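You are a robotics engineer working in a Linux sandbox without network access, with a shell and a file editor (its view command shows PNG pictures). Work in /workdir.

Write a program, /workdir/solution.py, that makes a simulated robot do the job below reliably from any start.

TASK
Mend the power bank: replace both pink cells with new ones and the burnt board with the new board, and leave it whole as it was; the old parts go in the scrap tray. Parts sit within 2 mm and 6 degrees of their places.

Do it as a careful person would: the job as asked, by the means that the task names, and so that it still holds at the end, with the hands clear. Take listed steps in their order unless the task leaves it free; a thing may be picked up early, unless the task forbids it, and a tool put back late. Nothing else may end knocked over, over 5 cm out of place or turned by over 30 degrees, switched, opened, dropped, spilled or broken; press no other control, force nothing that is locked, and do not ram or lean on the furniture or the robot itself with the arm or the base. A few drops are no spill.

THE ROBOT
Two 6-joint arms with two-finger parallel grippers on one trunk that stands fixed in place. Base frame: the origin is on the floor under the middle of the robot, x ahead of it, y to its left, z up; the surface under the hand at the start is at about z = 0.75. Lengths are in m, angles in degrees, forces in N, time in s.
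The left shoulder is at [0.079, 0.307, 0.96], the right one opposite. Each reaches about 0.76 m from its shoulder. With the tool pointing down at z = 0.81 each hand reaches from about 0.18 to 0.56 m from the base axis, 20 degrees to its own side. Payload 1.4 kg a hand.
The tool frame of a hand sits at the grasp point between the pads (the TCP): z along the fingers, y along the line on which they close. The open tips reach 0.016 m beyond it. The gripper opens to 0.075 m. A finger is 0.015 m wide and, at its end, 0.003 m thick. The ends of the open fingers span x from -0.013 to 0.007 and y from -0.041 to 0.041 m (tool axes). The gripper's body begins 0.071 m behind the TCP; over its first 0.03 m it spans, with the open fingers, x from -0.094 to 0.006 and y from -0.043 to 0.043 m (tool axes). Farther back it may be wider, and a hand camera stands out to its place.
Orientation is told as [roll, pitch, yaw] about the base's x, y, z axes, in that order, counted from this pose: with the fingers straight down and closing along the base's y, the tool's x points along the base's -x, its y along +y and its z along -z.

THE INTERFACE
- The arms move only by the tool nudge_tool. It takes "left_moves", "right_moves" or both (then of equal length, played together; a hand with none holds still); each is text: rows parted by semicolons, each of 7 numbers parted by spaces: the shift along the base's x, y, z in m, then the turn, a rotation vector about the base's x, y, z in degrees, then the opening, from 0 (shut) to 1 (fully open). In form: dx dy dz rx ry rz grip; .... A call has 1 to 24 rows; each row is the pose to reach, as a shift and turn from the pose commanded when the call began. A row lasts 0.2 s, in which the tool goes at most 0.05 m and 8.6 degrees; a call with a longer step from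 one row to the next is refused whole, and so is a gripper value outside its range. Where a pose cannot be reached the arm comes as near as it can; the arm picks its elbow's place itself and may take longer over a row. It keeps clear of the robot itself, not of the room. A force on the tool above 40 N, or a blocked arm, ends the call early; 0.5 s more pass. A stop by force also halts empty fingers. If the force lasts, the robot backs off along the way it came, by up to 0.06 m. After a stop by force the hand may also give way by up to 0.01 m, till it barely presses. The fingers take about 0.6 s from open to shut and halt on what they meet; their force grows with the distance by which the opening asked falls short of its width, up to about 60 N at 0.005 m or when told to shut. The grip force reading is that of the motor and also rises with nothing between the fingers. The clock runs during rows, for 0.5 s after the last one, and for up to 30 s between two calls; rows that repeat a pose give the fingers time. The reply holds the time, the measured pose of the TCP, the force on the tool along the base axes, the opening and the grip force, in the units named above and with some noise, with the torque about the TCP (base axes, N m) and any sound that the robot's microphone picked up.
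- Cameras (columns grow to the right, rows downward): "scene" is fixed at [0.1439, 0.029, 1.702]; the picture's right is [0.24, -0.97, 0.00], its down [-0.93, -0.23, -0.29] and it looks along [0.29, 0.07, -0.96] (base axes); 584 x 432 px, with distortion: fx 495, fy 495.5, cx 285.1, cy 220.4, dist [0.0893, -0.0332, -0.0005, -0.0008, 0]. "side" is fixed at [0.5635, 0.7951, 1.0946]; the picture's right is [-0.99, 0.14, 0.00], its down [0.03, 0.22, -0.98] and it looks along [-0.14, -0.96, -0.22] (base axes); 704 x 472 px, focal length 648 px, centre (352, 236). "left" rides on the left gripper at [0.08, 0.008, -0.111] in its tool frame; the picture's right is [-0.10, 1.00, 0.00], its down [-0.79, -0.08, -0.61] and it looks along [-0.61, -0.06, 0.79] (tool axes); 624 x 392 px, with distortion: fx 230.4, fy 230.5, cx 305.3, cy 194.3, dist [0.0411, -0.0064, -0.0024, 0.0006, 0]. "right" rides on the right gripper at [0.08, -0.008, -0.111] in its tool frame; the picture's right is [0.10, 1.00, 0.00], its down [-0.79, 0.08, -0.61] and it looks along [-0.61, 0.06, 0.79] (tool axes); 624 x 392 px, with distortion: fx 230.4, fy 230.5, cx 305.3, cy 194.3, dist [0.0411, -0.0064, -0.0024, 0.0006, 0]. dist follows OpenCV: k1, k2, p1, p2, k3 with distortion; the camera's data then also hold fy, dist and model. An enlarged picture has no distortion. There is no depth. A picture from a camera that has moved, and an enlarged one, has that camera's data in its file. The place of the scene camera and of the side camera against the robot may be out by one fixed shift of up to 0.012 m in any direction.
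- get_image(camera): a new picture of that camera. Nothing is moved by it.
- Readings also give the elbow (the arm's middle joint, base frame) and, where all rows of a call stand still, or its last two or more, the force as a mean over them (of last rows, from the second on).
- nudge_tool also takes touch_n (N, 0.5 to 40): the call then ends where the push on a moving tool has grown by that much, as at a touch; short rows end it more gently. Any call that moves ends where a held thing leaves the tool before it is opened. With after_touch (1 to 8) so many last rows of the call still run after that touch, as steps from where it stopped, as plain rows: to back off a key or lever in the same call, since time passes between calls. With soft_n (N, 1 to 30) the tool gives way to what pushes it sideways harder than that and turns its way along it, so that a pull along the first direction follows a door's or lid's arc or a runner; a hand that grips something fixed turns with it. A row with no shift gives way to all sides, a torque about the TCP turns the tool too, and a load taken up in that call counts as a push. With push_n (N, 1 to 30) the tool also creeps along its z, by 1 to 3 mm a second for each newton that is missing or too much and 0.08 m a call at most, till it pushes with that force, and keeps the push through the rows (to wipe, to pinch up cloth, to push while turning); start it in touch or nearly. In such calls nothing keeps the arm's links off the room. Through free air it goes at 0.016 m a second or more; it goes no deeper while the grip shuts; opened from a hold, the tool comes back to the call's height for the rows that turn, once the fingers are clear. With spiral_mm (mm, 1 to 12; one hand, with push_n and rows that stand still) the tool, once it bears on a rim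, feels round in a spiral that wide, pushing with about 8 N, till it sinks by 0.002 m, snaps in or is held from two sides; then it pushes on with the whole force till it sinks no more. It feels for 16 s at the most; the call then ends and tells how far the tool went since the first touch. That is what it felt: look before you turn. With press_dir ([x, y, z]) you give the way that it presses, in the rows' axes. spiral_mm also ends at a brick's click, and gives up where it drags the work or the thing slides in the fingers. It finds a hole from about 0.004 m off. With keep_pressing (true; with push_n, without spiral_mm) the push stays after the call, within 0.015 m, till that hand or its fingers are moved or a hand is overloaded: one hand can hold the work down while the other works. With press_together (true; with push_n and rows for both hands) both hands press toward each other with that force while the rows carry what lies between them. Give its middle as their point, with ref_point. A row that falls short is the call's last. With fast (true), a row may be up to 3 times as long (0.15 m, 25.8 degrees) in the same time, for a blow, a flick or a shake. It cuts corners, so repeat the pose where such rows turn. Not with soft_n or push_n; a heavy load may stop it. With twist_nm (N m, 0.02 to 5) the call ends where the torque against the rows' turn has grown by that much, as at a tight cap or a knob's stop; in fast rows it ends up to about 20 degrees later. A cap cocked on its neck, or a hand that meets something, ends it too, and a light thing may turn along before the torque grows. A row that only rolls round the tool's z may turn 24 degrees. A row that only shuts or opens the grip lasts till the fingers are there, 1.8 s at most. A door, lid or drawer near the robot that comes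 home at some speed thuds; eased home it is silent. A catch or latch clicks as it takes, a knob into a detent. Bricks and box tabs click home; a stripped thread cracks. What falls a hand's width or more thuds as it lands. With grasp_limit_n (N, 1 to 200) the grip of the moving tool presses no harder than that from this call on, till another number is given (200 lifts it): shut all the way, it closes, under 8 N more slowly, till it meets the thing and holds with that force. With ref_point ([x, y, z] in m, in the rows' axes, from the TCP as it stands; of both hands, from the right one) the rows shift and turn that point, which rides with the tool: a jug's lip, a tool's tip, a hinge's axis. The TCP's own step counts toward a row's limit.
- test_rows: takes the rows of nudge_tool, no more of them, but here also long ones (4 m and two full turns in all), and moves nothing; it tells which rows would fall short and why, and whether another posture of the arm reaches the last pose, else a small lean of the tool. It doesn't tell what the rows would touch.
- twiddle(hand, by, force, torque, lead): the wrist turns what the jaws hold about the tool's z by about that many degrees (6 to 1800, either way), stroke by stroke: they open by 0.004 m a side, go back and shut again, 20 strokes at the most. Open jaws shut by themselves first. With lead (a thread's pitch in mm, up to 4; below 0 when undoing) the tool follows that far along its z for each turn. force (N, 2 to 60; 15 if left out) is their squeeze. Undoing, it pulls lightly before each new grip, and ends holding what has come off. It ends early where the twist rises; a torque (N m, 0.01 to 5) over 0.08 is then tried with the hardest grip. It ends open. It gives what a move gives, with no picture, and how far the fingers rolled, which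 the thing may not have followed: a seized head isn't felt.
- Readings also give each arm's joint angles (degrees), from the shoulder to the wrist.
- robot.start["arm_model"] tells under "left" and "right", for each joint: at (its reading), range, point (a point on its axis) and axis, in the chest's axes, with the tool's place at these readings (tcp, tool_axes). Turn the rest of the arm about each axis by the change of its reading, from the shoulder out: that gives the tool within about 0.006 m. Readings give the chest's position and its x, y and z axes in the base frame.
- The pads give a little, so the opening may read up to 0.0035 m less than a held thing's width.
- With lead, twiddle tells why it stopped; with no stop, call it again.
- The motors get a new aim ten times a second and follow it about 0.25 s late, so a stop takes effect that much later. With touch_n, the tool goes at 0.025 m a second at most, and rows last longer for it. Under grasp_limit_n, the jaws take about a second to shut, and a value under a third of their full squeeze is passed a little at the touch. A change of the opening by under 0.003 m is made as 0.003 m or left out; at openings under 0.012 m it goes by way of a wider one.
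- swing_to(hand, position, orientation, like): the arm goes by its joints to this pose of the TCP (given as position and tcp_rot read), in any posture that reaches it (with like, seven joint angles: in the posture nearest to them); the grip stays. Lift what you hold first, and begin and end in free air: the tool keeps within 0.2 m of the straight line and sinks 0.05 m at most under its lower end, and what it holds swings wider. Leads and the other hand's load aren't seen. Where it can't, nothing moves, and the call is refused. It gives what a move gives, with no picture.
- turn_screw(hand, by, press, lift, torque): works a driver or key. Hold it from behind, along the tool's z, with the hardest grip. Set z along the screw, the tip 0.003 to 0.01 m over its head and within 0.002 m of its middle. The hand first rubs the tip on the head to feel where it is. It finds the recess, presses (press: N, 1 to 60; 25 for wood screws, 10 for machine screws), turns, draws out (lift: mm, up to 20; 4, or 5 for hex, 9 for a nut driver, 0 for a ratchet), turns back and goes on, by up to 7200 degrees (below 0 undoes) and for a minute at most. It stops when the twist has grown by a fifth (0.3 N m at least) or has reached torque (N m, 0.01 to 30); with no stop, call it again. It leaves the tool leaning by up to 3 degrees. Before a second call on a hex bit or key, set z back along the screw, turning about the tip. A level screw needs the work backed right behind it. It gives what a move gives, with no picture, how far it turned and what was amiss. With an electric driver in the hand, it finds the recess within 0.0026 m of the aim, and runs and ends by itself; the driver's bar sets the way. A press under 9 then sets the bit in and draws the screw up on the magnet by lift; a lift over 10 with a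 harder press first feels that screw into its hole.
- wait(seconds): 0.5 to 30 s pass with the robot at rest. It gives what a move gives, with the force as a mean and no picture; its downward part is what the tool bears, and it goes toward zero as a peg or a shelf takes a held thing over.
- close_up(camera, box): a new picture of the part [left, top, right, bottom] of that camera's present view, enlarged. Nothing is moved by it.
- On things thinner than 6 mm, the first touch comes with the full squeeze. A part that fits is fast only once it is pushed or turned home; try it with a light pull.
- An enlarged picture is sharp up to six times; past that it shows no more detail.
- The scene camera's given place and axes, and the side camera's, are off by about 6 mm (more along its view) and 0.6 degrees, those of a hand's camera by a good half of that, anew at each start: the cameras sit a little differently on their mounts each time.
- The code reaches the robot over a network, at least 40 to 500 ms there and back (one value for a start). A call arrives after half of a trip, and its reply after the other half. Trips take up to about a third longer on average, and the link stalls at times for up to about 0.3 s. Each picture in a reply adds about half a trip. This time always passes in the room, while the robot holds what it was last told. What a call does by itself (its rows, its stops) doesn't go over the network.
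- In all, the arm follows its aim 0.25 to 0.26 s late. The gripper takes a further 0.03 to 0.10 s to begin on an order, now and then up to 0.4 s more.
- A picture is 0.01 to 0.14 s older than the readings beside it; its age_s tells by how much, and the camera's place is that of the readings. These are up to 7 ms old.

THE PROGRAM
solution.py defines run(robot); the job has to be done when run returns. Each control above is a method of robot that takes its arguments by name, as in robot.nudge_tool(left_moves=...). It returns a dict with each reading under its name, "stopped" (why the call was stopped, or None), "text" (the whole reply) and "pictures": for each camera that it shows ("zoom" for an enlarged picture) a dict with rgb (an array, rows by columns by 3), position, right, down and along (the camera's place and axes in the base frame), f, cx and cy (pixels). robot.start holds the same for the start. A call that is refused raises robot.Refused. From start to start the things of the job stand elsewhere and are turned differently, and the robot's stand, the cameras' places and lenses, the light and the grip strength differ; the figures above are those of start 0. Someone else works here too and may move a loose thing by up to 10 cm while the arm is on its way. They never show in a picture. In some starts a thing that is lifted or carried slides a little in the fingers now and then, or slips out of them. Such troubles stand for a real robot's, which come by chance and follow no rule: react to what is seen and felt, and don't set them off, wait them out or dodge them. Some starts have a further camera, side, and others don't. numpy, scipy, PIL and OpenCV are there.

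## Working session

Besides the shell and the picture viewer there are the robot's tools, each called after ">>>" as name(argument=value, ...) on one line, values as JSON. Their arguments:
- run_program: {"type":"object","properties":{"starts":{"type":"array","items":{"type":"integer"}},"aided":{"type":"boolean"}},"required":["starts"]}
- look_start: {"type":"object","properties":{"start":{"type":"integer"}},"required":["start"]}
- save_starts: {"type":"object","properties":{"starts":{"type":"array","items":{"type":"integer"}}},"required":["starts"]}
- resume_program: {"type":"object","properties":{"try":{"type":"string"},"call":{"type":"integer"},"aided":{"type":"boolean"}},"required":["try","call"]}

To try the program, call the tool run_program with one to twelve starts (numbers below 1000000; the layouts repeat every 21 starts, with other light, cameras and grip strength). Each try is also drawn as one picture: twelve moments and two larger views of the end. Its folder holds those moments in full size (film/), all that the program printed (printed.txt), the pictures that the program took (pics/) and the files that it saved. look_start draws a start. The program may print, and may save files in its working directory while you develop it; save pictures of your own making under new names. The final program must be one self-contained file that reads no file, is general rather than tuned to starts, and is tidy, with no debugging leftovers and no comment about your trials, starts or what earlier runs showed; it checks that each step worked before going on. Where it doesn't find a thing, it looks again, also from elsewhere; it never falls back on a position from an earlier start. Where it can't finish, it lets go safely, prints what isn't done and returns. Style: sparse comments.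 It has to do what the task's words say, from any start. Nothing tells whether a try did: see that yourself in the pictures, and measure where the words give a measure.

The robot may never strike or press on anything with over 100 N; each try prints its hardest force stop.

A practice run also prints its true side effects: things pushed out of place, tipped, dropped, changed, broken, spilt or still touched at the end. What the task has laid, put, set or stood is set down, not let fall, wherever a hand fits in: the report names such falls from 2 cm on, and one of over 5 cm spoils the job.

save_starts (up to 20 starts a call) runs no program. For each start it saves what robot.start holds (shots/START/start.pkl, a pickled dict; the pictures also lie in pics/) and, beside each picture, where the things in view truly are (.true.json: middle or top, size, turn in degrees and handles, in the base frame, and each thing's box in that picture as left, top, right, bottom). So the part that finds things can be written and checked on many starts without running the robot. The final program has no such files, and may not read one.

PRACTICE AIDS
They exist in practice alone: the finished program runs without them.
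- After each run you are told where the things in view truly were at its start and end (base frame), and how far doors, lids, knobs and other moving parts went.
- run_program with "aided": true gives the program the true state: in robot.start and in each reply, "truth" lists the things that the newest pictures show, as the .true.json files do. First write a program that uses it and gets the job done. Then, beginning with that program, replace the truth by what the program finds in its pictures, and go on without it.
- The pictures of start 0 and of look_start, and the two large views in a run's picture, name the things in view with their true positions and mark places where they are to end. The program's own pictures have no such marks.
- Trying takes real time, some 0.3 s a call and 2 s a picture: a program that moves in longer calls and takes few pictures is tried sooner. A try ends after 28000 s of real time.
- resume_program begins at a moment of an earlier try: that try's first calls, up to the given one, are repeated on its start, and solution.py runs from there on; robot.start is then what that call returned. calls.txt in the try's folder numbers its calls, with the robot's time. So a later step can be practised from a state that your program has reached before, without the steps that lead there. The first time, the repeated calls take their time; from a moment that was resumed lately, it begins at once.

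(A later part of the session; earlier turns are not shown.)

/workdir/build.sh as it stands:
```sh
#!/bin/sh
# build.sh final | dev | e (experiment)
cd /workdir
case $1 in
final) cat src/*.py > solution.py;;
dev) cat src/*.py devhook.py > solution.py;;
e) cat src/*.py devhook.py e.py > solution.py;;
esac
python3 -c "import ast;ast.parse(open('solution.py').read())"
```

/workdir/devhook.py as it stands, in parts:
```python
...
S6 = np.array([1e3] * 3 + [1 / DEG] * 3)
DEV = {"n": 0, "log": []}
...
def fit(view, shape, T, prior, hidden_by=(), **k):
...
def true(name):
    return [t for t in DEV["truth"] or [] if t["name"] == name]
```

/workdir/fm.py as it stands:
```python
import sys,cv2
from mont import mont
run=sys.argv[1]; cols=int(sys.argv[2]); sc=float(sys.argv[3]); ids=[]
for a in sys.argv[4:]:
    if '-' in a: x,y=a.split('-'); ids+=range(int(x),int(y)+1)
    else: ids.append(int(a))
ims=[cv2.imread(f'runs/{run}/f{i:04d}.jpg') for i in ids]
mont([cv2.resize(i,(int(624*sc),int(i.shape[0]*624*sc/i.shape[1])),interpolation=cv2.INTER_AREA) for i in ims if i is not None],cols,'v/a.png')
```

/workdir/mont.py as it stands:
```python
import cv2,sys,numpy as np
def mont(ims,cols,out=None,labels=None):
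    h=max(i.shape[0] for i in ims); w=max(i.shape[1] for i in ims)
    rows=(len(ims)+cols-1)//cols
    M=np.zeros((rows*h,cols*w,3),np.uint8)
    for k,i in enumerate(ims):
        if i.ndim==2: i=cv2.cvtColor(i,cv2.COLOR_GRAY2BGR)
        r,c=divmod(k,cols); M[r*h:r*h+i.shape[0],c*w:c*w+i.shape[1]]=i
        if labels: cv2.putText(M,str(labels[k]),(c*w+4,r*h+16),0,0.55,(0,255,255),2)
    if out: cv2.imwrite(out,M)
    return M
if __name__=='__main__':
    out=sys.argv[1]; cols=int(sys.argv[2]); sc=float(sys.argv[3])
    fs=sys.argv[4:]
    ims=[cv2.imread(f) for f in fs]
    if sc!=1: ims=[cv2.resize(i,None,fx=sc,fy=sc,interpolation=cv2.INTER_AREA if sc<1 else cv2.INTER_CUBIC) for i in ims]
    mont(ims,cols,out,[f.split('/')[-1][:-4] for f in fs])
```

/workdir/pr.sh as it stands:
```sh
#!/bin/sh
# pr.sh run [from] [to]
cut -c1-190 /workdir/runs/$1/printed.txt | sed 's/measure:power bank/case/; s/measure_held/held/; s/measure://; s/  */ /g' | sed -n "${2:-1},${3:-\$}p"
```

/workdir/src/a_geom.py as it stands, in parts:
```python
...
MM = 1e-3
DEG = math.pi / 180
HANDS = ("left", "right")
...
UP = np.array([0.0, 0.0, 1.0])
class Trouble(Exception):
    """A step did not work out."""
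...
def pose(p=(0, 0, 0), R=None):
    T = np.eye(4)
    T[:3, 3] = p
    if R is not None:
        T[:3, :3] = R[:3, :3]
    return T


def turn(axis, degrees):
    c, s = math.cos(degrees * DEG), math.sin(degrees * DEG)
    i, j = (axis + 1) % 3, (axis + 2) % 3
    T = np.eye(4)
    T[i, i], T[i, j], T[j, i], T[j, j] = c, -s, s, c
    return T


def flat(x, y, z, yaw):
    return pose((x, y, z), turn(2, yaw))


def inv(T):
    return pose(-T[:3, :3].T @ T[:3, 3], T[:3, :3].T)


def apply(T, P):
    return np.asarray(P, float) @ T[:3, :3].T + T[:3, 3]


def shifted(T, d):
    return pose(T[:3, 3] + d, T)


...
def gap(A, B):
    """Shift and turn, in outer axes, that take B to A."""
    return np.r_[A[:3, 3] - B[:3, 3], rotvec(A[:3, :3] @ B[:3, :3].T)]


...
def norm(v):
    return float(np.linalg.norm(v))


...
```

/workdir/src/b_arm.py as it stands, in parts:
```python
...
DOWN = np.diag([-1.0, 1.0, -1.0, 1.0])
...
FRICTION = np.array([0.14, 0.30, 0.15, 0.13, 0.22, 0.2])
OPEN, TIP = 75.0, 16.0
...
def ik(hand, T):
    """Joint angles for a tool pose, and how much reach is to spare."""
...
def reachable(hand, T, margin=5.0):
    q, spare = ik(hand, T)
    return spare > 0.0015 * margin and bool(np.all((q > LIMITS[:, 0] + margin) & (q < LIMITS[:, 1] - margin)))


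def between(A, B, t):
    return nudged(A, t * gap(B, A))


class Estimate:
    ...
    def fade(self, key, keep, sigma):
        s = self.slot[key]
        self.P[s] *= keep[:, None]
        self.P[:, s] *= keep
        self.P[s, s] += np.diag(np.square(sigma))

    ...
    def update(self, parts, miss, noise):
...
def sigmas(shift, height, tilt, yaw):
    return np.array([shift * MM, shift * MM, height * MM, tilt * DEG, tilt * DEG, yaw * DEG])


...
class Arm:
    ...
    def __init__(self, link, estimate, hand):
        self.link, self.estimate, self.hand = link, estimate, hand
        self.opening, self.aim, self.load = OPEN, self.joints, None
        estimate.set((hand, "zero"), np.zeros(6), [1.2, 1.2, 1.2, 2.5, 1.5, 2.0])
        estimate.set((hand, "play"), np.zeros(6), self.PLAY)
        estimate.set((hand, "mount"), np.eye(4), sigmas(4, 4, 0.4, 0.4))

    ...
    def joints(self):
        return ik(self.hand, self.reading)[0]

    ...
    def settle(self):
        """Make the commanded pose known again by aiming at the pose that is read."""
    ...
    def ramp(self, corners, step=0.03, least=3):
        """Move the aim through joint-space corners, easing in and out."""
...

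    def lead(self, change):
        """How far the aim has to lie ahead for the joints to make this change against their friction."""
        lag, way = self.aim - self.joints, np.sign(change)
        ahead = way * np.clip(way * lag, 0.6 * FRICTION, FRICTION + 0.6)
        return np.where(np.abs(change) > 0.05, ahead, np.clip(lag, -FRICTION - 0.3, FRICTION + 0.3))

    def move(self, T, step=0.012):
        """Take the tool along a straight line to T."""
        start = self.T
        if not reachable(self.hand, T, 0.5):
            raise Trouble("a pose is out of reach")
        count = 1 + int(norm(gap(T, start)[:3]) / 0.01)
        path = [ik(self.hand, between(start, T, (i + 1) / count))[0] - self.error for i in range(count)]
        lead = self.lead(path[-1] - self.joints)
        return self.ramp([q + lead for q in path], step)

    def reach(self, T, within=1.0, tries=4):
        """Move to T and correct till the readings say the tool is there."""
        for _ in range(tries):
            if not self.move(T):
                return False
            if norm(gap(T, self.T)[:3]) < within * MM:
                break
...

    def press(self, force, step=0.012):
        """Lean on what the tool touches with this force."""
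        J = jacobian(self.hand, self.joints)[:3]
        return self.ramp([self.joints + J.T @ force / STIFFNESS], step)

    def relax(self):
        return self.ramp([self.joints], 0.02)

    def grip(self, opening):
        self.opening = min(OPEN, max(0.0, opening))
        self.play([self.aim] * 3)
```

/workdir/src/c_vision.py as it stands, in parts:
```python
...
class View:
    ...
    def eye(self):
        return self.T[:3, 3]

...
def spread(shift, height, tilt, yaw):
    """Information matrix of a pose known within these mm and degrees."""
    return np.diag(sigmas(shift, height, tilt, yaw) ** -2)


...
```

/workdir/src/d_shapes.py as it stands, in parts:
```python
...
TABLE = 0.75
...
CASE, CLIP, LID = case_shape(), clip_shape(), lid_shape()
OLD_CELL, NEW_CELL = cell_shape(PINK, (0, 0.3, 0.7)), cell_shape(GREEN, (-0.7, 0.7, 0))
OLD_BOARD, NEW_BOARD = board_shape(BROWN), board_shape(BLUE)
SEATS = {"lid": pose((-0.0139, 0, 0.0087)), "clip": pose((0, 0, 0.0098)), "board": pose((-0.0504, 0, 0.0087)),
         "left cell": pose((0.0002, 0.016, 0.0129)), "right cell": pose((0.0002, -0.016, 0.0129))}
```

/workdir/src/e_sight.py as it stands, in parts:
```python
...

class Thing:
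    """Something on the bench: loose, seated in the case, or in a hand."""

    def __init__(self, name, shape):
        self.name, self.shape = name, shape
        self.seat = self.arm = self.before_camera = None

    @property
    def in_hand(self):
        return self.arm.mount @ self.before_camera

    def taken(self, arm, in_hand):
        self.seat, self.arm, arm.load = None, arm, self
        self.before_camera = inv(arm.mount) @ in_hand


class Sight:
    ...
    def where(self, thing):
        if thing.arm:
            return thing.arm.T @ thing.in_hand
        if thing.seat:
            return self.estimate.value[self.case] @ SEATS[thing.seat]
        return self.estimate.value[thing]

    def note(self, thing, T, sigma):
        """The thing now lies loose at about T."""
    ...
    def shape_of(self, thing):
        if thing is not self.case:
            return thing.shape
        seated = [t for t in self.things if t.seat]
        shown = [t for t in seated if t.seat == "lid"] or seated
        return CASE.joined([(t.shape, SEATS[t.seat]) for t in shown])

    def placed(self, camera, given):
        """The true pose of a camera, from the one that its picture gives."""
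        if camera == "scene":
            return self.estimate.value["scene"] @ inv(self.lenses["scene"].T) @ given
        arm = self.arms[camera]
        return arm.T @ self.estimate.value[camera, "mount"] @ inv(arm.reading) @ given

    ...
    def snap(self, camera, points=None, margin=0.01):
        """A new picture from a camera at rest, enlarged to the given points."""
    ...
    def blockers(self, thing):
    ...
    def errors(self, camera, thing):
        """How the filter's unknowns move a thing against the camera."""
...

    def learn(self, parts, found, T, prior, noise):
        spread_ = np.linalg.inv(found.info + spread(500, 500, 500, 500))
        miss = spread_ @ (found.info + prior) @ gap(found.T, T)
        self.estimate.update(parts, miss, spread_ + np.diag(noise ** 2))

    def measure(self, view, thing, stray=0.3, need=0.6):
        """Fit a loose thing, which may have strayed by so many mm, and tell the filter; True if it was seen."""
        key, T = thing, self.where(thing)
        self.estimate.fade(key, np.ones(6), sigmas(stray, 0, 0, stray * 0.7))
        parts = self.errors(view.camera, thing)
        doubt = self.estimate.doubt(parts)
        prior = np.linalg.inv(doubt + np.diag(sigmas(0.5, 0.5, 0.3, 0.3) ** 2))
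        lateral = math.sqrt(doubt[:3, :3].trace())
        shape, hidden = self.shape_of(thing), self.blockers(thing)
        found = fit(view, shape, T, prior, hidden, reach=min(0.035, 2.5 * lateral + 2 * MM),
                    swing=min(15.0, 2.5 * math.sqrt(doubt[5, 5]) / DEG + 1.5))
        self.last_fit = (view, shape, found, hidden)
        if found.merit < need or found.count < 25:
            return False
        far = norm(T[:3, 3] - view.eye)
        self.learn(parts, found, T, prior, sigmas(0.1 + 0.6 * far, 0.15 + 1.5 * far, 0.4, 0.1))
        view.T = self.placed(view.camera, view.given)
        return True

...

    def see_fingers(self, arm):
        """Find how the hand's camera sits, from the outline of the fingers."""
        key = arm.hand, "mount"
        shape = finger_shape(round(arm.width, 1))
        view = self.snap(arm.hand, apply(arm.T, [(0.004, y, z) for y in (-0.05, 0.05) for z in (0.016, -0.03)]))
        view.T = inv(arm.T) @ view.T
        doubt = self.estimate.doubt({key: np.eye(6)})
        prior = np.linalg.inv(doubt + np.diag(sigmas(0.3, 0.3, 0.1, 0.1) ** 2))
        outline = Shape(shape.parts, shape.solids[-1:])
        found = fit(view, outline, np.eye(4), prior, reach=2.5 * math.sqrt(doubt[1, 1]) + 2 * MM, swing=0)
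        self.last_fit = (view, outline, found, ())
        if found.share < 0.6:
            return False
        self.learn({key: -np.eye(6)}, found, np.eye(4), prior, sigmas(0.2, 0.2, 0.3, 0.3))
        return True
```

```bash
cd /workdir; python3 - <<'E'
import re
p='src/b_arm.py'; s=open(p).read()
s=s.replace('''        self.opening, self.aim, self.load = OPEN, self.joints, None
''','''        self.opening, self.aim, self.lag, self.load = OPEN, self.joints, np.zeros(6), None
''')
a=s.index('    def lead(self'); b=s.index('    def press(self')
s=s[:a]+'''    def move(self, T, step=0.012):
        """Take the tool along a straight line to T, leading the joints by their friction."""
        start = self.T
        if not reachable(self.hand, T, 0.5):
            raise Trouble("a pose is out of reach")
        count = 1 + int(norm(gap(T, start)[:3]) / 0.01)
        path = [ik(self.hand, between(start, T, (i + 1) / count))[0] - self.error for i in range(count)]
        self.lag = np.clip((path[-1] - self.joints) / 0.5, -1, 1) * FRICTION
        return self.ramp([q + self.lag for q in path], step)

    def creep(self, T, gain=0.6):
        """A short step to T that makes up for how the joints have been trailing their aim."""
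        self.lag += gain * (self.aim - self.joints - self.lag)
        return self.ramp([ik(self.hand, T)[0] - self.error + self.lag], 0.004, 2)

'''+s[b:]
open(p,'w').write(s)
E
cat > e.py <<'E'
def tool(x,y,z,tilt,yaw=0):
    T=turn(2,yaw)@turn(1,tilt)@DOWN; T[:3,3]=np.array([x,y,z])*MM-T[:3,:3]@[0,0,TIP*MM]; return T
def go(a,T): a.ramp([ik(a.hand,T)[0]-a.error])
def run(robot):
    s=Sight(robot); L,R=s.arms['left'],s.arms['right']
    for a in(L,R): a.settle()
    go(R,pose((.25,-.35,.95))@DOWN)
    for C,tl in ((flat(.40,0,.75,-130),0),(flat(.42,-.06,.75,-90),-28),(flat(.33,.1,.75,-60),-20)):
      for gain,dz in((.3,3),(.6,3),(.9,3),(.6,1.5),(.6,6)):
        go(L,C@tool(-8,16,150,tl)); L.move(C@tool(-8,16,130,tl)); out=[]
        for i in range(12):
            G=C@tool(-8,16,130-dz*(i+1),tl); L.creep(G,gain); out.append(gap(L.T,G)*S6)
        out=np.array(out); print(gain,dz,'rms',np.sqrt((out[3:]**2).mean(0)),'max',np.abs(out[3:]).max(0)[:3],'first',out[:3,:3].round(1).ravel(),L.joints[2].round())
E
./build.sh e
```

```text
(no output)
```

>>> run_program(starts=[9])

```text
start 9: the program ran to its end; ended at 283 s after 214 calls; force stops 0; side effects: none; picture: runs/026_start9/film.png
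truly, at the start (base frame, m): power bank case middle [0.412, -0.057, 0.763], turned -92.0 degrees; new board middle [0.439, 0.094, 0.766], turned -70.0 degrees; new green cell middle [0.559, -0.13, 0.759], turned 34.0 degrees; new green cell middle [0.282, 0.107, 0.759], turned -116.0 degrees; white power bank lid middle [0.412, -0.043, 0.768], turned -92.0 degrees; burnt board middle [0.413, -0.006, 0.763], turned -92.0 degrees; scrap tray top [0.405, -0.215, 0.754], turned -90.0 degrees; red scrap tray middle [0.405, -0.215, 0.765], turned -90.0 degrees; white spares tray middle [0.414, 0.128, 0.756], turned -70.0 degrees; large water bottle middle [0.638, -0.371, 0.907], turned -50.0 degrees; blue bottle cap middle [0.638, -0.371, 1.061], turned -50.0 degrees; warmer switch middle [0.587, 0.064, 0.783], slid to -0.0 (shut 0.0, open 0.016)
truly, at the end (base frame, m): power bank case middle [0.412, -0.057, 0.763], turned -92.0 degrees; new board middle [0.439, 0.094, 0.766], turned -70.0 degrees; new green cell middle [0.559, -0.13, 0.759], turned 34.0 degrees; new green cell middle [0.282, 0.107, 0.759], turned -116.0 degrees; white power bank lid middle [0.412, -0.043, 0.768], turned -92.0 degrees; burnt board middle [0.413, -0.006, 0.763], turned -92.0 degrees; scrap tray top [0.405, -0.215, 0.754], turned -90.0 degrees; white spares tray middle [0.414, 0.128, 0.756], turned -70.0 degrees; warmer switch middle [0.587, 0.064, 0.783], slid to -0.0 (shut 0.0, open 0.016); red scrap tray middle [0.405, -0.215, 0.765], turned -90.0 degrees; blue opening pick middle [0.589, 0.285, 0.75], turned -81.0 degrees; screen warmer middle [0.67, 0.13, 0.785], turned -90.0 degrees; clear beaker middle [0.595, 0.405, 0.853], turned -90.0 degrees; large water bottle middle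 [0.638, -0.371, 0.907], turned -50.0 degrees; blue bottle cap middle [0.638, -0.371, 1.061], turned -50.0 degrees; antistatic brush middle [0.518, 0.499, 0.804], turned -86.0 degrees
truly, parts that move: warmer switch slides from 0 (shut) to 16 (open) mm: -0 at the start, -0 to -0 on the way, -0 at the end
0.3 3 rms [0.58 0.53 1.11 0.21 0.14 0.08] max [1.1  1.34 1.8 ] first [ 0.1 -0.6  1.1 -0.7 -0.1 -0.4 -0.2 -0.3  0.7] 61.0
0.6 3 rms [0.58 0.67 1.16 0.14 0.14 0.12] max [1.1  1.16 2.3 ] first [-0.3  0.4  1.1  0.  -1.1  1.4  0.6 -0.3  1.2] 61.0
0.9 3 rms [0.46 0.69 2.12 0.18 0.18 0.18] max [0.7  1.84 5.3 ] first [-0.2  0.2 -0.8 -0.4  0.2 -0.1 -0.2  1.5 -0.6] 62.0
0.6 1.5 rms [0.52 0.64 1.11 0.18 0.2  0.14] max [1.1  1.44 2.3 ] first [ 0.   0.2 -0.3 -1.   0.6 -0.2 -0.8  0.3  1.1] 58.0
0.6 6 rms [0.7  0.4  1.56 0.16 0.22 0.16] max [1.8  0.74 2.9 ] first [ 0.1  0.9  0.4 -0.4 -0.7  2.1  0.2 -0.1 -0.1] 65.0
0.3 3 rms [0.94 0.48 0.98 0.12 0.09 0.08] max [2.   0.91 2.03] first [-0.4 -0.4  1.3 -0.2  0.4  0.9 -0.2 -0.4  1.9] 67.0
0.6 3 rms [0.41 0.45 1.6  0.16 0.13 0.06] max [0.7  0.89 3.53] first [-0.8  0.3  2.1  1.4 -0.4  4.2 -0.4  0.2  1.6] 67.0
0.9 3 rms [0.5  0.4  0.94 0.08 0.13 0.08] max [0.9  0.91 1.63] first [ 1.4 -0.1 -0.1 -0.3 -0.3 -0.   0.4  0.6  0.9] 66.0
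0.6 1.5 rms [0.66 0.54 1.61 0.15 0.18 0.08] max [1.3  1.01 3.47] first [-0.3  0.2 -0.7  0.1  0.1  0.3  0.1 -0.3  1. ] 64.0
0.6 6 rms [0.41 0.61 0.88 0.1  0.12 0.06] max [0.7  1.21 1.63] first [-0.7 -0.   0.3 -0.3 -0.   3.  -0.3 -0.1  1.5] 72.0
0.3 3 rms [0.47 0.55 0.88 0.07 0.18 0.05] max [1.02 1.03 1.64] first [-0.8 -1.2  0.1 -0.5 -0.1  0.5 -0.3  0.   0.9] 120.0
0.6 3 rms [0.41 0.53 0.64 0.03 0.11 0.07] max [0.98 1.07 1.16] first [-0.3 -0.4 -0.7 -0.7  0.2 -0.7  0.6  0.3  0.2] 120.0
0.9 3 rms [0.65 0.62 0.64 0.11 0.11 0.1 ] max [1.62 0.93 1.14] first [-0.5 -0.2 -0.3 -0.  -0.1 -0.6  0.1  0.   1.5] 121.0
0.6 1.5 rms [0.61 0.45 0.69 0.15 0.16 0.12] max [1.02 1.03 1.06] first [-0.4 -0.1  0.3 -0.1  0.4 -0.1  0.3 -0.3  0.7] 118.0
0.6 6 rms [0.66 0.5  0.53 0.06 0.06 0.06] max [1.32 0.97 1.04] first [-0.3 -0.1  0.3  0.8 -0.3  0.5 -0.1  0.7 -0.9] 124.0
```

```bash
cd /workdir; python3 - <<'E'
p='src/e_sight.py'; s=open(p).read()
a=s.index('    def measure(self'); b=s.index('    def see_fingers')
s=s[:a]+'''    def measure(self, view, thing, stray=0.2):
        """Fit a loose thing, which may have strayed by so many mm, and tell the filter; True if it was seen."""
        T = self.where(thing)
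        self.estimate.fade(thing, np.ones(6), sigmas(stray, 0, 0, stray * 0.7))
        parts = self.errors(view.camera, thing)
        shape, hidden = self.shape_of(thing), self.blockers(thing)
        for extra in (1.0, 6.0):
            doubt = 2 * self.estimate.doubt(parts) + np.diag(sigmas(extra, 1, 0.4, extra) ** 2)
            prior = np.linalg.inv(doubt)
            found = fit(view, shape, T, prior, hidden, reach=min(0.035, 1.7 * math.sqrt(doubt[:3, :3].trace()) + MM),
                        swing=min(15.0, 2 * math.sqrt(doubt[5, 5]) / DEG + 1))
            if found.merit >= 0.62 and found.count >= 25:
                break
        else:
            return False
        far = norm(T[:3, 3] - view.eye)
        miss, noise = innovation(found, T, prior, sigmas(0.1 + 0.6 * far, 0.15 + 1.5 * far, 0.4, 0.1))
        if miss @ np.linalg.solve(self.estimate.doubt(parts) + noise, miss) > 14:
            level = np.clip(gap(found.T, T), -0.05, 0.3)
            self.estimate.fade(thing, np.ones(6), sigmas(norm(level[:3]) / MM, 0, 0, abs(level[5]) / DEG + 0.3))
        self.estimate.update(parts, miss, noise)
        view.T = self.placed(view.camera, view.given)
        return True

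    def look(self, camera, thing, stray=0.2):
        """Measure a thing, and what the camera's hand holds, in a new picture."""
        T = self.where(thing)
        doubt = self.estimate.doubt(self.errors(camera, thing))
        points = apply(T, self.shape_of(thing).corners)
        load = self.arms[camera].load if camera in HANDS else None
        if load and norm(self.where(load)[:3, 3] - T[:3, 3]) < 0.08:
            points = np.vstack([points, apply(self.where(load), load.shape.corners)])
        else:
            load = None
        view = self.snap(camera, points, 0.006 + 2 * math.sqrt(doubt[:3, :3].trace()) + 2 * stray * MM)
        if load:
            self.measure_held(view, load)
        return self.measure(view, thing, stray)

    def measure_held(self, view, thing):
        """Fit a thing between the fingers, where it may have slid; True if it was seen there."""
        tool = thing.arm.T
        T = tool @ thing.arm.mount @ thing.as_taken
        axes = np.kron(np.eye(2), tool[:3, :3])
        hidden = self.blockers(thing)
        for slide, pitch in ((1.2, 1.5), (5.0, 8.0)):
            sigma = np.r_[np.array([slide, 1.5, slide]) * MM, np.array([2.0, pitch, 3.0]) * DEG]
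            prior = axes @ np.diag(sigma ** -2) @ axes.T
            found = fit(view, thing.shape, T, prior, hidden, reach=2.5 * slide * MM, swing=2)
            if found.merit >= 0.55 and found.count >= 20:
                thing.before_camera = inv(tool @ thing.arm.mount) @ found.T
                if gap(found.T, T) @ prior @ gap(found.T, T) > 6 or slide > 2:
                    thing.as_taken = thing.before_camera
                return True
        return False

'''+s[b:]
a=s.index('    def learn(self'); b=s.index('    def measure(self')
s=s[:a]+s[b:]
s=s.replace('''        self.last_fit = (view, outline, found, ())
''','')
s=s.replace('''        self.learn({key: -np.eye(6)}, found, np.eye(4), prior, sigmas(0.2, 0.2, 0.3, 0.3))
''','''        self.estimate.update({key: -np.eye(6)}, *innovation(found, np.eye(4), prior, sigmas(0.2, 0.2, 0.3, 0.3)))
''')
s=s.replace('''class Thing:''','''def innovation(found, T, prior, noise):
    """What the picture alone says of the step from T to the fitted pose, and how far that can be trusted."""
    covariance = np.linalg.inv(found.info + spread(500, 500, 500, 500))
    return covariance @ (found.info + prior) @ gap(found.T, T), covariance + np.diag(noise ** 2)


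class Thing:''')
s=s.replace('''        self.seat = self.arm = self.before_camera = None''','''        self.seat = self.arm = self.before_camera = self.as_taken = None''')
s=s.replace('''        self.before_camera = inv(arm.mount) @ in_hand''','''        self.before_camera = self.as_taken = inv(arm.mount) @ in_hand''')
open(p,'w').write(s)
E
cat > e.py <<'E'
def tool(x,y,z,tilt,yaw=0):
    T=turn(2,yaw)@turn(1,tilt)@DOWN; T[:3,3]=np.array([x,y,z])*MM-T[:3,:3]@[0,0,TIP*MM]; return T
def go(a,T): a.ramp([ik(a.hand,T)[0]-a.error])
def find(s,name,shape,z,k=0,near=None):
    ts=true(name)
    if near is not None: ts=sorted(ts,key=lambda t:norm(np.array(t['centre'][:2])-near))
    t=ts[k]; th=Thing(name,shape); s.note(th,flat(*t['centre'][:2],z,t['yaw']),sigmas(3,1,1,3)); return th
def pick(s,L,th,rel,op):
    L.grip(op); G=lambda z:shifted(s.where(th)@rel,UP*z*MM)
    go(L,G(70)); s.look(L.hand,th,2); L.move(G(32)); s.look(L.hand,th)
    for z in (24,17,11,6,2,0):
        L.creep(G(z))
        if z in(17,6): s.look(L.hand,th)
    print(' at grasp',gap(L.T,G(0))*S6)
    L.grip(0); print('grip',L.width); th.taken(L,inv(L.T)@s.where(th)); L.move(shifted(L.T,UP*.04))
    a=th.in_hand; s.measure_held(s.snap(L.hand,apply(s.where(th),th.shape.corners),.004),th); print('in hand moved',gap(th.in_hand,a)*S6)
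def off(s,th,seat): return gap(inv(s.where(s.case))@s.where(th),SEATS[seat])*S6
def tell(name):
    c=true('power bank case')[0]; C=flat(*c['centre'][:2],TABLE,c['yaw'])
    print('TRUE',c['centre'],c['yaw'],[((apply(inv(C),t['centre'])*1e3).round(0),t['yaw']-c['yaw'],t['tilt']) for t in true(name)])
def insert(s,L,th,seat,zs,looks,d=(0,0,0)):
    goal=lambda z:s.where(s.case)@shifted(SEATS[seat],UP*z*MM+np.array(d)*MM)@inv(th.in_hand)
    go(L,goal(60)); s.look(L.hand,s.case,2); L.move(goal(zs[0]+6)); s.look(L.hand,s.case)
    for z in zs:
        L.creep(goal(z))
        if z in looks: s.look(L.hand,s.case)
        print('  at',z,off(s,th,seat),L.force)
    q=L.joints; s.link.heard=''
    for f in (6,12,18,25):
        L.press(-f*UP); print('  pressed',f,off(s,th,seat),L.force,DEV['calls'])
        if 'snap' in s.link.heard: break
    L.press(-3*UP); print('  eased',off(s,th,seat)); s.look(L.hand,s.case); print('  looked',off(s,th,seat))
    rel=th.in_hand
    L.grip(L.width+9); th.seat=seat; th.arm=None; L.load=None
    L.relax(); s.look(L.hand,s.case); G=lambda z:s.where(s.case)@shifted(SEATS[seat],UP*z*MM)@inv(rel); print('  opened',gap(L.T,G(0))*S6)
    L.move(G(5)); print('  rise',gap(L.T,G(5))*S6); L.move(G(40)); s.look(L.hand,s.case,1); tell(th.name)
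def run(robot):
    s=Sight(robot); DEV['keep']=1; L,R=s.arms['left'],s.arms['right']
    for a in(L,R): a.settle()
    go(R,pose((.25,-.35,.95))@DOWN); s.snap('scene')
    t=true('power bank case')[0]; s.note(s.case,flat(*t['centre'][:2],TABLE,t['yaw']),sigmas(3,.2,.1,2))
    B=find(s,'new board',NEW_BOARD,.762); c1=find(s,'pink cell',OLD_CELL,.759,0,(.33,.05)); c2=find(s,'pink cell',OLD_CELL,.759,0,(.52,.1))
    K=find(s,'yellow cell clip',CLIP,.768); D=find(s,'white power bank lid',LID,.75)
    s.see_fingers(L); L.grip(25); s.see_fingers(L); L.grip(75)
    s.look('scene',s.case); C=lambda:s.where(s.case)
    for rel in(tool(-20,0,100,-30),tool(20,0,90,-30,20),tool(0,0,60,-30)): go(L,C()@rel); s.look('left',s.case)
    for c,seat in((c1,'left cell'),(c2,'right cell')):
        pick(s,L,c,tool(-8,0,-3,-28),32)
        insert(s,L,c,seat,(26,20,15,11,8,5,2,-1),(20,11)); print('CALLS',DEV['calls'])
    pick(s,L,B,tool(4,0,0,-28),58)
    insert(s,L,B,'board',(24,18,13,9,6,3,0,-2),(18,9)); print('CALLS',DEV['calls'])
    pick(s,L,K,tool(0,0,9,-26),64)
    insert(s,L,K,'clip',(26,20,15,11,7,3,0,-2),(20,11)); print('CALLS',DEV['calls'])
    pick(s,L,D,tool(8,0,8,-28),75)
    insert(s,L,D,'lid',(32,26,21,17,13,9,5,2,-1),(26,21,13)); print('CALLS',DEV['calls'])
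E
./build.sh e
```

```text
(no output)
```

>>> resume_program(try="019_start9", call=232, aided=true)

```text
start 9: the program ran to its end; ended at 552 s after 239 calls; force stops 0; side effects: none; picture: runs/027_start9/film.png
truly, at the start (base frame, m): power bank case middle [0.412, -0.057, 0.763], turned -92.0 degrees; new board middle [0.439, 0.094, 0.766], turned -70.0 degrees; new green cell middle [0.559, -0.13, 0.759], turned 34.0 degrees; new green cell middle [0.282, 0.107, 0.759], turned -116.0 degrees; white power bank lid middle [0.412, -0.043, 0.768], turned -92.0 degrees; burnt board middle [0.413, -0.006, 0.763], turned -92.0 degrees; scrap tray top [0.405, -0.215, 0.754], turned -90.0 degrees; red scrap tray middle [0.405, -0.215, 0.765], turned -90.0 degrees; white spares tray middle [0.414, 0.128, 0.756], turned -70.0 degrees; large water bottle middle [0.638, -0.371, 0.907], turned -50.0 degrees; blue bottle cap middle [0.638, -0.371, 1.061], turned -50.0 degrees; warmer switch middle [0.587, 0.064, 0.783], slid to -0.0 (shut 0.0, open 0.016)
truly, at the end (base frame, m): power bank case middle [0.476, -0.05, 0.763], turned -94.0 degrees; new board middle [0.483, 0.023, 0.759], turned -94.0 degrees; new green cell middle [0.559, -0.13, 0.759], turned 34.0 degrees; new green cell middle [0.282, 0.107, 0.759], turned -116.0 degrees; yellow cell clip middle [0.478, -0.038, 0.767], turned -92.0 degrees; white power bank lid middle [0.478, -0.024, 0.768], turned -94.0 degrees; pink cell middle [0.492, -0.051, 0.763], turned -93.0 degrees; pink cell middle [0.46, -0.049, 0.763], turned -94.0 degrees; burnt board middle [0.387, 0.039, 0.757], turned -92.0 degrees; scrap tray top [0.405, -0.215, 0.754], turned -90.0 degrees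; warmer switch middle [0.587, 0.064, 0.783], slid to -0.0 (shut 0.0, open 0.016); white spares tray middle [0.414, 0.128, 0.756], turned -70.0 degrees; red scrap tray middle [0.405, -0.215, 0.765], turned -90.0 degrees; screen warmer middle [0.67, 0.13, 0.785], turned -90.0 degrees; white glue spreader middle [0.75, -0.111, 0.753], turned -82.0 degrees; blue opening pick middle [0.589, 0.285, 0.75], turned -81.0 degrees
truly, parts that move: warmer switch slides from 0 (shut) to 16 (open) mm: -0 at the start, -0 to -0 on the way, -0 at the end
0.7   3.6   0.1  -0.2  -0.5] chi 2.6
  at 32 [-0.19 -0.82 29.91 -0.09  0.17 -0.14] [ 0.03 -0.14  0.04]
   fit 94 c218 left measure_held:white power bank lid 0.93 170 [ 0.2 -0.7  0.4  0.   0.1  0.3] chi 0.7
   fit 95 c218 left measure:power bank 0.46 70 [ 2.6  4.7  1.2 -0.1 -0.2 -0.5] chi 1.3
   fit 96 c218 left measure:power bank 0.46 70 [ 2.6  4.7  1.2 -0.1 -0.2 -0.5] chi 1.1
  at 26 [ 0.4   0.05 27.66  0.05  0.1  -0.16] [ 0.42 -0.8  -2.03]
   fit 97 c220 left measure_held:white power bank lid 0.93 170 [ 0.2 -0.4  0.1 -0.1  0.1  0.3] chi 0.4
   fit 98 c220 left measure:power bank 0.35 53 [ 0.5  4.9 -1.  -0.2  0.1 -2.7] chi 1.5
   fit 99 c220 left measure:power bank 0.35 53 [ 0.4  4.9 -0.9 -0.2  0.1 -2.8] chi 1.1
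  at 21 [ 0.39  1.11 22.87  0.19 -0.01 -0.1 ] [ 0.5  -1.14 -3.04]
  at 17 [ 0.58  0.55 17.73  0.28 -0.31  0.13] [ 0.02 -0.23 -0.74]
   fit 100 c223 left measure_held:white power bank lid 0.93 170 [ 0.2 -0.8  0.3 -0.   0.1  0.3] chi 0.7
   fit 101 c223 left measure:power bank 0.32 32 [-3.1  6.4  1.6  0.1 -0.  -0.7] chi 1.9
   fit 102 c223 left measure:power bank 0.39 42 [-0.   4.3 -1.4 -0.1  0.1 -2.8] chi 1.2
  at 13 [ 0.46 -0.67 13.43 -0.07 -0.02  0.09] [ 0.13 -0.22 -0.69]
  at 9 [-0.39  0.69  9.64 -0.07  0.08  0.19] [ 0.33 -0.8  -2.28]
  at 5 [-0.96 -0.25  4.05 -0.16  0.08  0.24] [ 0.19 -0.57 -1.42]
  at 2 [-0.13 -0.5   2.55 -0.16  0.08  0.14] [ 0.38 -0.79 -2.07]
  at -1 [-0.3   0.57  2.07  0.02  0.09 -0.06] [ 0.71 -1.47 -3.89]
  pressed 6 [-1.82 -0.32 -1.39 -0.25  0.58  0.01] [-0.05 -0.18 -5.8 ] 228
  pressed 12 [-3.33 -0.31 -3.47 -0.88  0.57  0.09] [  0.34  -0.66 -14.25] 229
  pressed 18 [-4.01 -0.16 -4.61 -0.97  0.78 -0.05] [  0.08  -0.32 -18.85] 230
  pressed 25 [-5.41 -2.12 -6.99 -1.42  1.17 -0.16] [  0.01  -0.1  -25.12] 231
  eased [-0.28  1.74 -2.34 -0.68  0.2  -0.53]
   fit 103 c233 left measure_held:white power bank lid 0.94 171 [ 0.5 -0.6  0.1 -0.4  0.   0.3] chi 0.6
   fit 104 c233 left measure:power bank 0.23 45 [ 4.  16.8 -0.7 -0.3 -0.  -0.7] chi 3.5
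   fit 105 c233 left measure:power bank 0.27 56 [ 4.  18.4  0.  -0.1 -0.2 -0.5] chi 2.5
  looked [-0.47  1.98 -2.56 -0.57 -0.16 -0.5 ]
   fit 106 c236 left measure:power bank 0.83 204 [-0.9 -0.5 -1.3 -0.4  0.3 -0.6] chi 1.4
  opened [ -2.01   7.16 -13.39   1.56   1.96   0.45]
  rise [-0.46  0.82 -3.12  0.16  0.13  0.19]
   fit 107 c239 left measure:power bank 0.85 212 [-0.  -0.2 -0.4 -0.2  0.2  0. ] chi 0.8
TRUE [0.476, -0.05, 0.763] -94.0 [(array([-26.,   0.,  18.]), 0.0, 0)]
CALLS 239
```

```bash
cd /workdir; ./pr.sh 027_start9 | grep -v "^ fit" | head -120 | cut -c1-110
```

```text
 w fit 7 c24 left pink cell 0.88 102 [ 3.6 -0.4 -2.4 0.6 -0. -0.2] chi 1.4
 at grasp [-1.69 1.28 -1.23 0.33 0.22 -0.04]
grip 16.9
in hand moved [-0.25 -1.08 0.26 0.08 0.15 0.36]
 at 26 [ 0.4 -1.6 25.05 -0.35 0.52 -0.16] [ 0.61 -1.06 -2.46]
 at 20 [-0.9 -0.17 16.45 -0.17 -0.47 0.21] [ 0.12 -0.36 -0.19]
 at 15 [-0.29 -0.17 14.36 -0.45 -0.27 0.19] [ 0.51 -0.63 -1.8 ]
 at 11 [ 0.07 0.98 11.75 -0.08 -0.14 0.09] [ 0.41 -0.44 -1.35]
 at 8 [-0.12 0.06 8.04 -0.17 -0.14 0.04] [ 0.57 -0.63 -2.08]
 at 5 [-0.57 -0.22 4.9 0.08 -0.13 0.08] [0.12 0.11 0.35]
 at 2 [ 0.18 0.65 4.08 0.26 -0.23 0.07] [0.03 0.23 0.5 ]
 at -1 [-1.02 1.42 -0.1 -0. -0.02 -0.16] [ 0.47 -0.72 -2.25]
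 pressed 6 [-1.73 1.08 -1.29 -0.09 0.18 -0.09] [-0.04 -0.04 -5.78] 52
 pressed 12 [-2.14 0.61 -2.16 -0.37 0.57 -0.22] [ 0.45 -0.91 -14.66] 53
 pressed 18 [-2.94 -0.2 -3.3 -0.46 0.88 -0.35] [ -0. -0.1 -17.92] 54
 pressed 25 [-2.92 -3.25 -5.84 -0.83 1.37 -0.61] [ 0.01 0.15 -24.41] 55
 eased [ 0.01 2.21 -0.24 0. 0.39 -0.74]
 looked [ 0.55 1.59 0.54 0.07 0.44 -0.82]
 opened [-3.71 -0.25 1.84 0.77 0.44 -0.52]
 rise [-1.11 0.19 -1.6 0.35 0.21 0.02]
TRUE [0.478, -0.047, 0.763] -94.0 [(array([-0., 16., 13.]), 0.0, 0), (array([-154., 36., 9.]), 1.0, 0)]
CALLS 63
 at grasp [-0.72 -1.19 0.57 0.15 0.13 -0.02]
grip 16.9
 w fit 28 c81 left held:pink cell 0.72 60 [ 1.5 0.4 -0.8 0. -0.1 -0.3] chi 1.3
in hand moved [0.84 1.45 0.46 0.07 0.03 0.29]
 at 26 [-0.49 -1.58 23.4 -0.13 0.63 -0.02] [ 0.14 -0.56 -0.86]
 at 20 [ 1.26 -0.84 20.81 -0.28 -0.1 -0.18] [ 0.51 -1.15 -2.59]
 at 15 [ 0.46 1.15 16.45 -0.11 -0.18 -0.14] [ 0.83 -1.54 -4.47]
 at 11 [ 1.11 0.01 10.64 -0.09 -0.12 0.11] [ 0.69 -1.14 -3.41]
 at 8 [-0.27 -0.34 7.47 -0.19 -0.02 0.19] [ 0.7 -1.13 -3.37]
 at 5 [-0.39 -0.69 5.45 -0.19 -0.01 0.19] [ 0.77 -1.13 -3.33]
 at 2 [-0.55 -1.39 -0.03 0.14 0.01 0.19] [0.08 0.03 0.32]
 at -1 [-0.87 -0.3 -1.12 -0.05 0.22 -0.18] [ 0.46 -0.76 -1.61]
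 pressed 6 [-1.68 -1.17 -1.81 -0.05 0.43 -0.17] [-0.15 0.18 -4.98] 96
 >> c97 nudge_tool None ['heard: snap']
 pressed 12 [-2.28 -1.48 -2.87 -0.16 0.82 -0.1 ] [ 0.06 -0.31 -12.51] 97
 eased [-1.06 -0.88 -0.9 -0.06 0.33 -0.17]
 looked [ 0.07 -0.46 -0.11 0.02 -0.16 -0.19]
 opened [ 1.62 -1.78 -0.39 -0.21 0.18 -0.45]
 rise [ 0.14 -0.39 -2.21 0.18 0.08 -0.07]
TRUE [0.476, -0.046, 0.763] -94.0 [(array([ 1., 17., 13.]), 0.0, 0), (array([ 0., -16., 13.]), 1.0, 0)]
CALLS 105
 at grasp [-0.78 -0.07 -0.3 0.22 0.32 -0.19]
grip 44.6
in hand moved [-1.42 1.58 0.53 -1.51 -0.22 0.37]
 at 24 [ 0.43 -1.25 21.75 -0.37 0.08 -0.27] [ 0.15 -0.59 -1.52]
 w fit 49 c130 left held:new board 0.85 118 [ 1.6 -1.5 0.4 -0.2 -1.8 0.5] chi 1.8
 at 18 [ 4.6 -2.29 15.67 -0.13 0.18 0.06] [ 0.22 -0.53 -1.61]
 at 13 [ 0.26 0.16 14.2 0.05 0.2 0.19] [ 0.23 -0.76 -1.99]
 at 9 [ 2.32 -0. 11.7 0.24 -0. 0.11] [ 0.22 -0.91 -2.35]
 at 6 [-0.62 0.41 4.8 0.06 -0.3 -0.12] [ 0.02 -0.37 -1.12]
 at 3 [-0.33 -0.49 3.03 0.14 -0.3 -0.16] [-0.15 0.09 0.25]
 at 0 [ 0.28 0.09 1.66 0.05 -0.11 -0.2 ] [ 0.11 -0.32 -1.11]
 at -2 [-0.16 0.37 1.46 0.05 -0.11 -0.2 ] [ 0.36 -0.74 -2.38]
 pressed 6 [-2.3 0.62 -0.29 -0.06 0.57 -0.02] [-0.02 -0.62 -6.65] 138
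 pressed 12 [-3.9 0.84 -1.61 0.11 0.97 -0.12] [ -0.21 -0.07 -11.26] 139
 pressed 18 [-5.26 0.87 -2.42 0.3 1.18 -0.52] [ -0.13 -0.02 -17.37] 140
 pressed 25 [-7.01 -1.14 -5.08 0.22 1.5 -1.05] [ -0.24 0.33 -23.15] 141
 eased [-3.58 3.82 0.05 1.13 0.5 -1.41]
 looked [-4.86 2.48 0.04 1.03 0.2 -1.31]
 opened [ 2.33 3.3 0.24 -0.01 -1.14 -1.27]
 rise [ 0.28 1.4 -0.8 -0.07 -0.14 0. ]
TRUE [0.477, -0.046, 0.763] -94.0 [(array([-61., 2., 14.]), -1.0, 15)]
CALLS 149
 at grasp [-0.28 0.72 -1.22 0.41 0.18 -0.11]
grip 50.0
in hand moved [-0.8 1.88 0.31 -0.97 -1.19 0.33]
 w fit 64 c169 left held:yellow cell clip 0.82 86 [ 1.7 -1.4 0.3 -1.5 -0.5 -0.4] chi 1.9
 at 26 [-0.68 -0.28 25.92 0.13 0.22 0.34] [-0.23 0.28 0.93]
 at 20 [ 0.32 0.3 20.5 -0.24 0.44 -0.39] [ 0.37 -0.78 -2.89]
 at 15 [-0.28 -1.22 12.34 -0.33 0.23 -0.34] [ 0.43 -0.67 -2.32]
 at 11 [-0.4 -1.37 7.77 -0.35 0.32 -0.2 ] [ 0.05 -0.09 0.12]
 at 7 [-0.86 -0.68 7.27 -0.35 0.32 -0.1 ] [ 0.72 -1.17 -3.28]
 at 3 [ 0.59 1.29 4.8 0.3 -0.26 -0.13] [ 0.44 -0.76 -2.43]
 at 0 [ 0.54 0.36 0.36 0.39 -0.36 0.11] [-0.2 0.3 0.86]
 at -2 [ 0.8 0.82 -1. 0.12 -0.27 -0.01] [ 0.08 -0.06 -0.75]
 pressed 6 [ 0.69 -0.3 -2.21 -0.26 0.02 0.03] [ 0.34 -0.46 -7.45] 182
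 pressed 12 [ 0.41 -1.17 -2.94 -0.35 0.12 -0.01] [ -0.05 0.14 -11.36] 183
 pressed 18 [-0.28 -2.39 -3.98 -0.81 0. 0.07] [ 0.06 0.06 -17.97] 184
 pressed 25 [-2.29 -4.07 -6.42 -1.45 0.28 0.09] [ 0.07 -0.27 -25.86] 185
 eased [ 1.05 0.03 -1.01 -0.87 -0.8 0.2 ]
 w fit 76 c189 left held:yellow cell clip 0.70 80 [ 1.9 -1.2 0.1 -0.9 0.2 -1.7] chi 1.8
 looked [ 1.16 -0.4 -1.39 -1.38 -1.05 -0.86]
 opened [-2.94 2.48 -6.79 -0.09 2.53 -0.73]
 rise [-0.19 -0.76 -1.75 -0.02 0.26 -0.17]
TRUE [0.477, -0.047, 0.763] -94.0 [(array([-7., -0., 17.]), 2.0, 1)]
CALLS 195
 at grasp [-0.61 0.73 -0.85 -0.02 0.15 0.16]
grip 57.2
in hand moved [-0.91 0.3 0.37 -0.12 0.08 -0.28]
 at 32 [-0.19 -0.82 29.91 -0.09 0.17 -0.14] [ 0.03 -0.14 0.04]
 at 26 [ 0.4 0.05 27.66 0.05 0.1 -0.16] [ 0.42 -0.8 -2.03]
 at 21 [ 0.39 1.11 22.87 0.19 -0.01 -0.1 ] [ 0.5 -1.14 -3.04]
 at 17 [ 0.58 0.55 17.73 0.28 -0.31 0.13] [ 0.02 -0.23 -0.74]
 at 13 [ 0.46 -0.67 13.43 -0.07 -0.02 0.09] [ 0.13 -0.22 -0.69]
 at 9 [-0.39 0.69 9.64 -0.07 0.08 0.19] [ 0.33 -0.8 -2.28]
 at 5 [-0.96 -0.25 4.05 -0.16 0.08 0.24] [ 0.19 -0.57 -1.42]
 at 2 [-0.13 -0.5 2.55 -0.16 0.08 0.14] [ 0.38 -0.79 -2.07]
 at -1 [-0.3 0.57 2.07 0.02 0.09 -0.06] [ 0.71 -1.47 -3.89]
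 pressed 6 [-1.82 -0.32 -1.39 -0.25 0.58 0.01] [-0.05 -0.18 -5.8 ] 228
 pressed 12 [-3.33 -0.31 -3.47 -0.88 0.57 0.09] [ 0.34 -0.66 -14.25] 229
 pressed 18 [-4.01 -0.16 -4.61 -0.97 0.78 -0.05] [ 0.08 -0.32 -18.85] 230
 pressed 25 [-5.41 -2.12 -6.99 -1.42 1.17 -0.16] [ 0.01 -0.1 -25.12] 231
 eased [-0.28 1.74 -2.34 -0.68 0.2 -0.53]
 looked [-0.47 1.98 -2.56 -0.57 -0.16 -0.5 ]
 opened [ -2.01 7.16 -13.39 1.56 1.96 0.45]
 rise [-0.46 0.82 -3.12 0.16 0.13 0.19]
TRUE [0.476, -0.05, 0.763] -94.0 [(array([-26., 0., 18.]), 0.0, 0)]
CALLS 239
```

```bash
cd /workdir; ./pr.sh 027_start9 | grep  "^ fit" | sed -n 40,95p | cut -c1-100
```

```text
 fit 42 c110 left new board 0.67 116 [-0.3 -0.2 -1.5 0.4 -0.1 0.4] chi 1.2
 fit 43 c113 left new board 0.78 120 [-0.7 -1.7 -0.6 -0. 0. -0.2] chi 1.1
 fit 44 c116 left new board 0.74 114 [-0.4 -0.5 -0.4 -0.1 0.3 -0.4] chi 0.8
 fit 45 c121 left held:new board 0.70 109 [ 2. -0.9 0.2 0.3 -1.5 0.4] chi 1.8
 fit 46 c123 left case 0.67 187 [-0.9 -2.1 0.8 -0.7 0.1 -0.2] chi 1.6
 fit 47 c125 left held:new board 0.84 115 [ 1.6 -1.8 0.4 -0.3 -1.6 0.4] chi 2.0
 fit 48 c125 left case 0.73 190 [0.4 2.4 0.9 0.6 0. 0.2] chi 2.0
 fit 50 c130 left case 0.76 126 [ 1.5 3.9 0.3 -0.5 0.3 -0.2] chi 2.4
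 fit 51 c133 left held:new board 0.85 117 [ 1.5 -1.4 0.3 -0.3 -1.7 0.5] chi 1.8
 fit 52 c133 left case 0.77 138 [ 0.8 2. -0.1 -0.3 0.4 0.1] chi 1.4
 fit 53 c143 left held:new board 0.85 118 [ 1.5 -1.5 0.4 -0.6 -1.7 0.5] chi 1.9
 fit 54 c143 left case 0.69 192 [ 1.3 -1.8 -0.4 0.6 0.1 -0.2] chi 2.1
 fit 55 c146 left case 0.48 215 [-1.1 -1.1 -0.3 0.5 0.1 0.3] chi 1.5
 fit 56 c146 left case 0.48 215 [-1.1 -1.3 -0.3 0.5 0.1 0.3] chi 1.1
 fit 57 c149 left case 0.51 261 [-1.7 -4. 1.1 0.3 -0. 0. ] chi 2.0
 fit 58 c149 left case 0.51 265 [-1.7 -4. 1.1 0.3 -0. 0. ] chi 1.3
 fit 59 c152 left yellow cell clip 0.84 107 [ 4.2 0.1 -0.1 -0.4 -0.3 -0.3] chi 0.8
 fit 60 c154 left yellow cell clip 0.83 93 [ 1.2 1.4 -1. 0.4 0.3 0. ] chi 1.3
 fit 61 c157 left yellow cell clip 0.82 96 [-0.3 0.1 -0.1 0.3 0.3 -0.3] chi 0.7
 fit 62 c160 left yellow cell clip 0.83 98 [ 0. 0.3 -0.3 0.3 0.3 -0.3] chi 0.8
 fit 63 c165 left held:yellow cell clip 0.80 87 [ 1.9 -0.9 0.1 -1.2 -1. 0.1] chi 1.7
 fit 65 c169 left case 0.52 275 [ 2.2 -6.1 1.9 0.4 -0.3 0.1] chi 2.4
 fit 66 c169 left case 0.52 274 [ 2.2 -6.2 1.9 0.4 -0.3 0.1] chi 1.9
 fit 67 c171 left held:yellow cell clip 0.82 98 [ 2.1 -0.8 0.5 -0.9 -0.5 -0. ] chi 1.7
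 fit 68 c171 left case 0.52 251 [ 0.9 -5.9 1.1 0.4 -0.3 0.1] chi 2.0
 fit 69 c171 left case 0.52 250 [ 0.9 -5.9 1.1 0.3 -0.3 0.1] chi 1.5
 fit 70 c174 left held:yellow cell clip 0.81 97 [ 2. -1. -0.1 -0.8 -0.5 -0.7] chi 1.6
 fit 71 c174 left case 0.43 214 [ 1.1 -5.5 1.4 -0.5 -0.2 0.3] chi 1.9
 fit 72 c174 left case 0.43 214 [ 1.1 -5.6 1.4 -0.6 -0.2 0.3] chi 1.6
 fit 73 c177 left held:yellow cell clip 0.82 95 [ 1.8 -1.6 -0.1 -0.6 -0.3 -0.8] chi 1.8
 fit 74 c177 left case 0.47 207 [ 0.8 -4. 0.9 0.4 -0.1 0.2] chi 1.6
 fit 75 c177 left case 0.47 207 [ 0.8 -4.1 0.9 0.4 -0.1 0.2] chi 1.2
 fit 77 c189 left case 0.53 236 [-0.6 -5.4 -0.2 0.5 -0.1 0. ] chi 1.8
 fit 78 c189 left case 0.53 237 [-0.6 -5.5 -0.3 0.5 -0.1 0. ] chi 1.3
 fit 79 c192 left case 0.41 222 [-0.2 -6.3 0.1 0.3 0.2 -0.2] chi 1.8
 fit 80 c192 left case 0.41 224 [-0.3 -6.4 0.1 0.2 0.2 -0.2] chi 1.2
 fit 81 c195 left case 0.42 258 [ 0. -7.5 0.5 0.1 0. -0.2] chi 1.8
 fit 82 c195 left case 0.42 259 [-0. -7.6 0.4 0. 0. -0.2] chi 1.1
 fit 83 c198 left white power bank lid 0.95 193 [ 3. -1.6 -1.9 0.1 0.4 -0.7] chi 1.2
 fit 84 c200 left white power bank lid 0.94 199 [ 0.6 1.2 -0.8 -0.1 0.2 0.1] chi 1.0
 fit 85 c203 left white power bank lid 0.93 195 [-0.5 -0.4 -0.2 -0.1 0. -0. ] chi 0.4
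 fit 86 c206 left white power bank lid 0.94 198 [-0.2 0.1 -0. -0.1 0. 0. ] chi 0.3
 fit 87 c211 left held:white power bank lid 0.62 120 [ 0.3 -1. 0.1 0.1 0. 0.3] chi 0.9
 fit 88 c213 left held:white power bank lid 0.93 171 [ 0. -0.8 0.1 -0. 0.1 0.3] chi 0.7
 fit 89 c213 left case 0.39 121 [-0.4 -7.5 -1.6 -0.2 0.8 -1.2] chi 2.5
 fit 90 c213 left case 0.39 121 [-0.5 -7.6 -1.7 -0.1 0.9 -1.2] chi 2.2
 fit 91 c215 left held:white power bank lid 0.93 170 [ 0.3 -0.7 0.3 -0. 0.1 0.3] chi 0.7
 fit 92 c215 left case 0.35 35 [ -1.1 -11.3 3.5 0. -0.3 -3. ] chi 3.2
 fit 93 c215 left case 0.32 31 [ 1.5 -10.7 3.6 0.1 -0.2 -0.5] chi 2.6
 fit 94 c218 left held:white power bank lid 0.93 170 [ 0.2 -0.7 0.4 0. 0.1 0.3] chi 0.7
 fit 95 c218 left case 0.46 70 [ 2.6 4.7 1.2 -0.1 -0.2 -0.5] chi 1.3
 fit 96 c218 left case 0.46 70 [ 2.6 4.7 1.2 -0.1 -0.2 -0.5] chi 1.1
 fit 97 c220 left held:white power bank lid 0.93 170 [ 0.2 -0.4 0.1 -0.1 0.1 0.3] chi 0.4
 fit 98 c220 left case 0.35 53 [ 0.5 4.9 -1. -0.2 0.1 -2.7] chi 1.5
 fit 99 c220 left case 0.35 53 [ 0.4 4.9 -0.9 -0.2 0.1 -2.8] chi 1.1
 fit 100 c223 left held:white power bank lid 0.93 170 [ 0.2 -0.8 0.3 -0. 0.1 0.3] chi 0.7
```

```bash
cd /workdir; python3 fm.py 027_start9 3 1 46 48 50 52 51 54 55 57 74
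```

```text
(no output)
```

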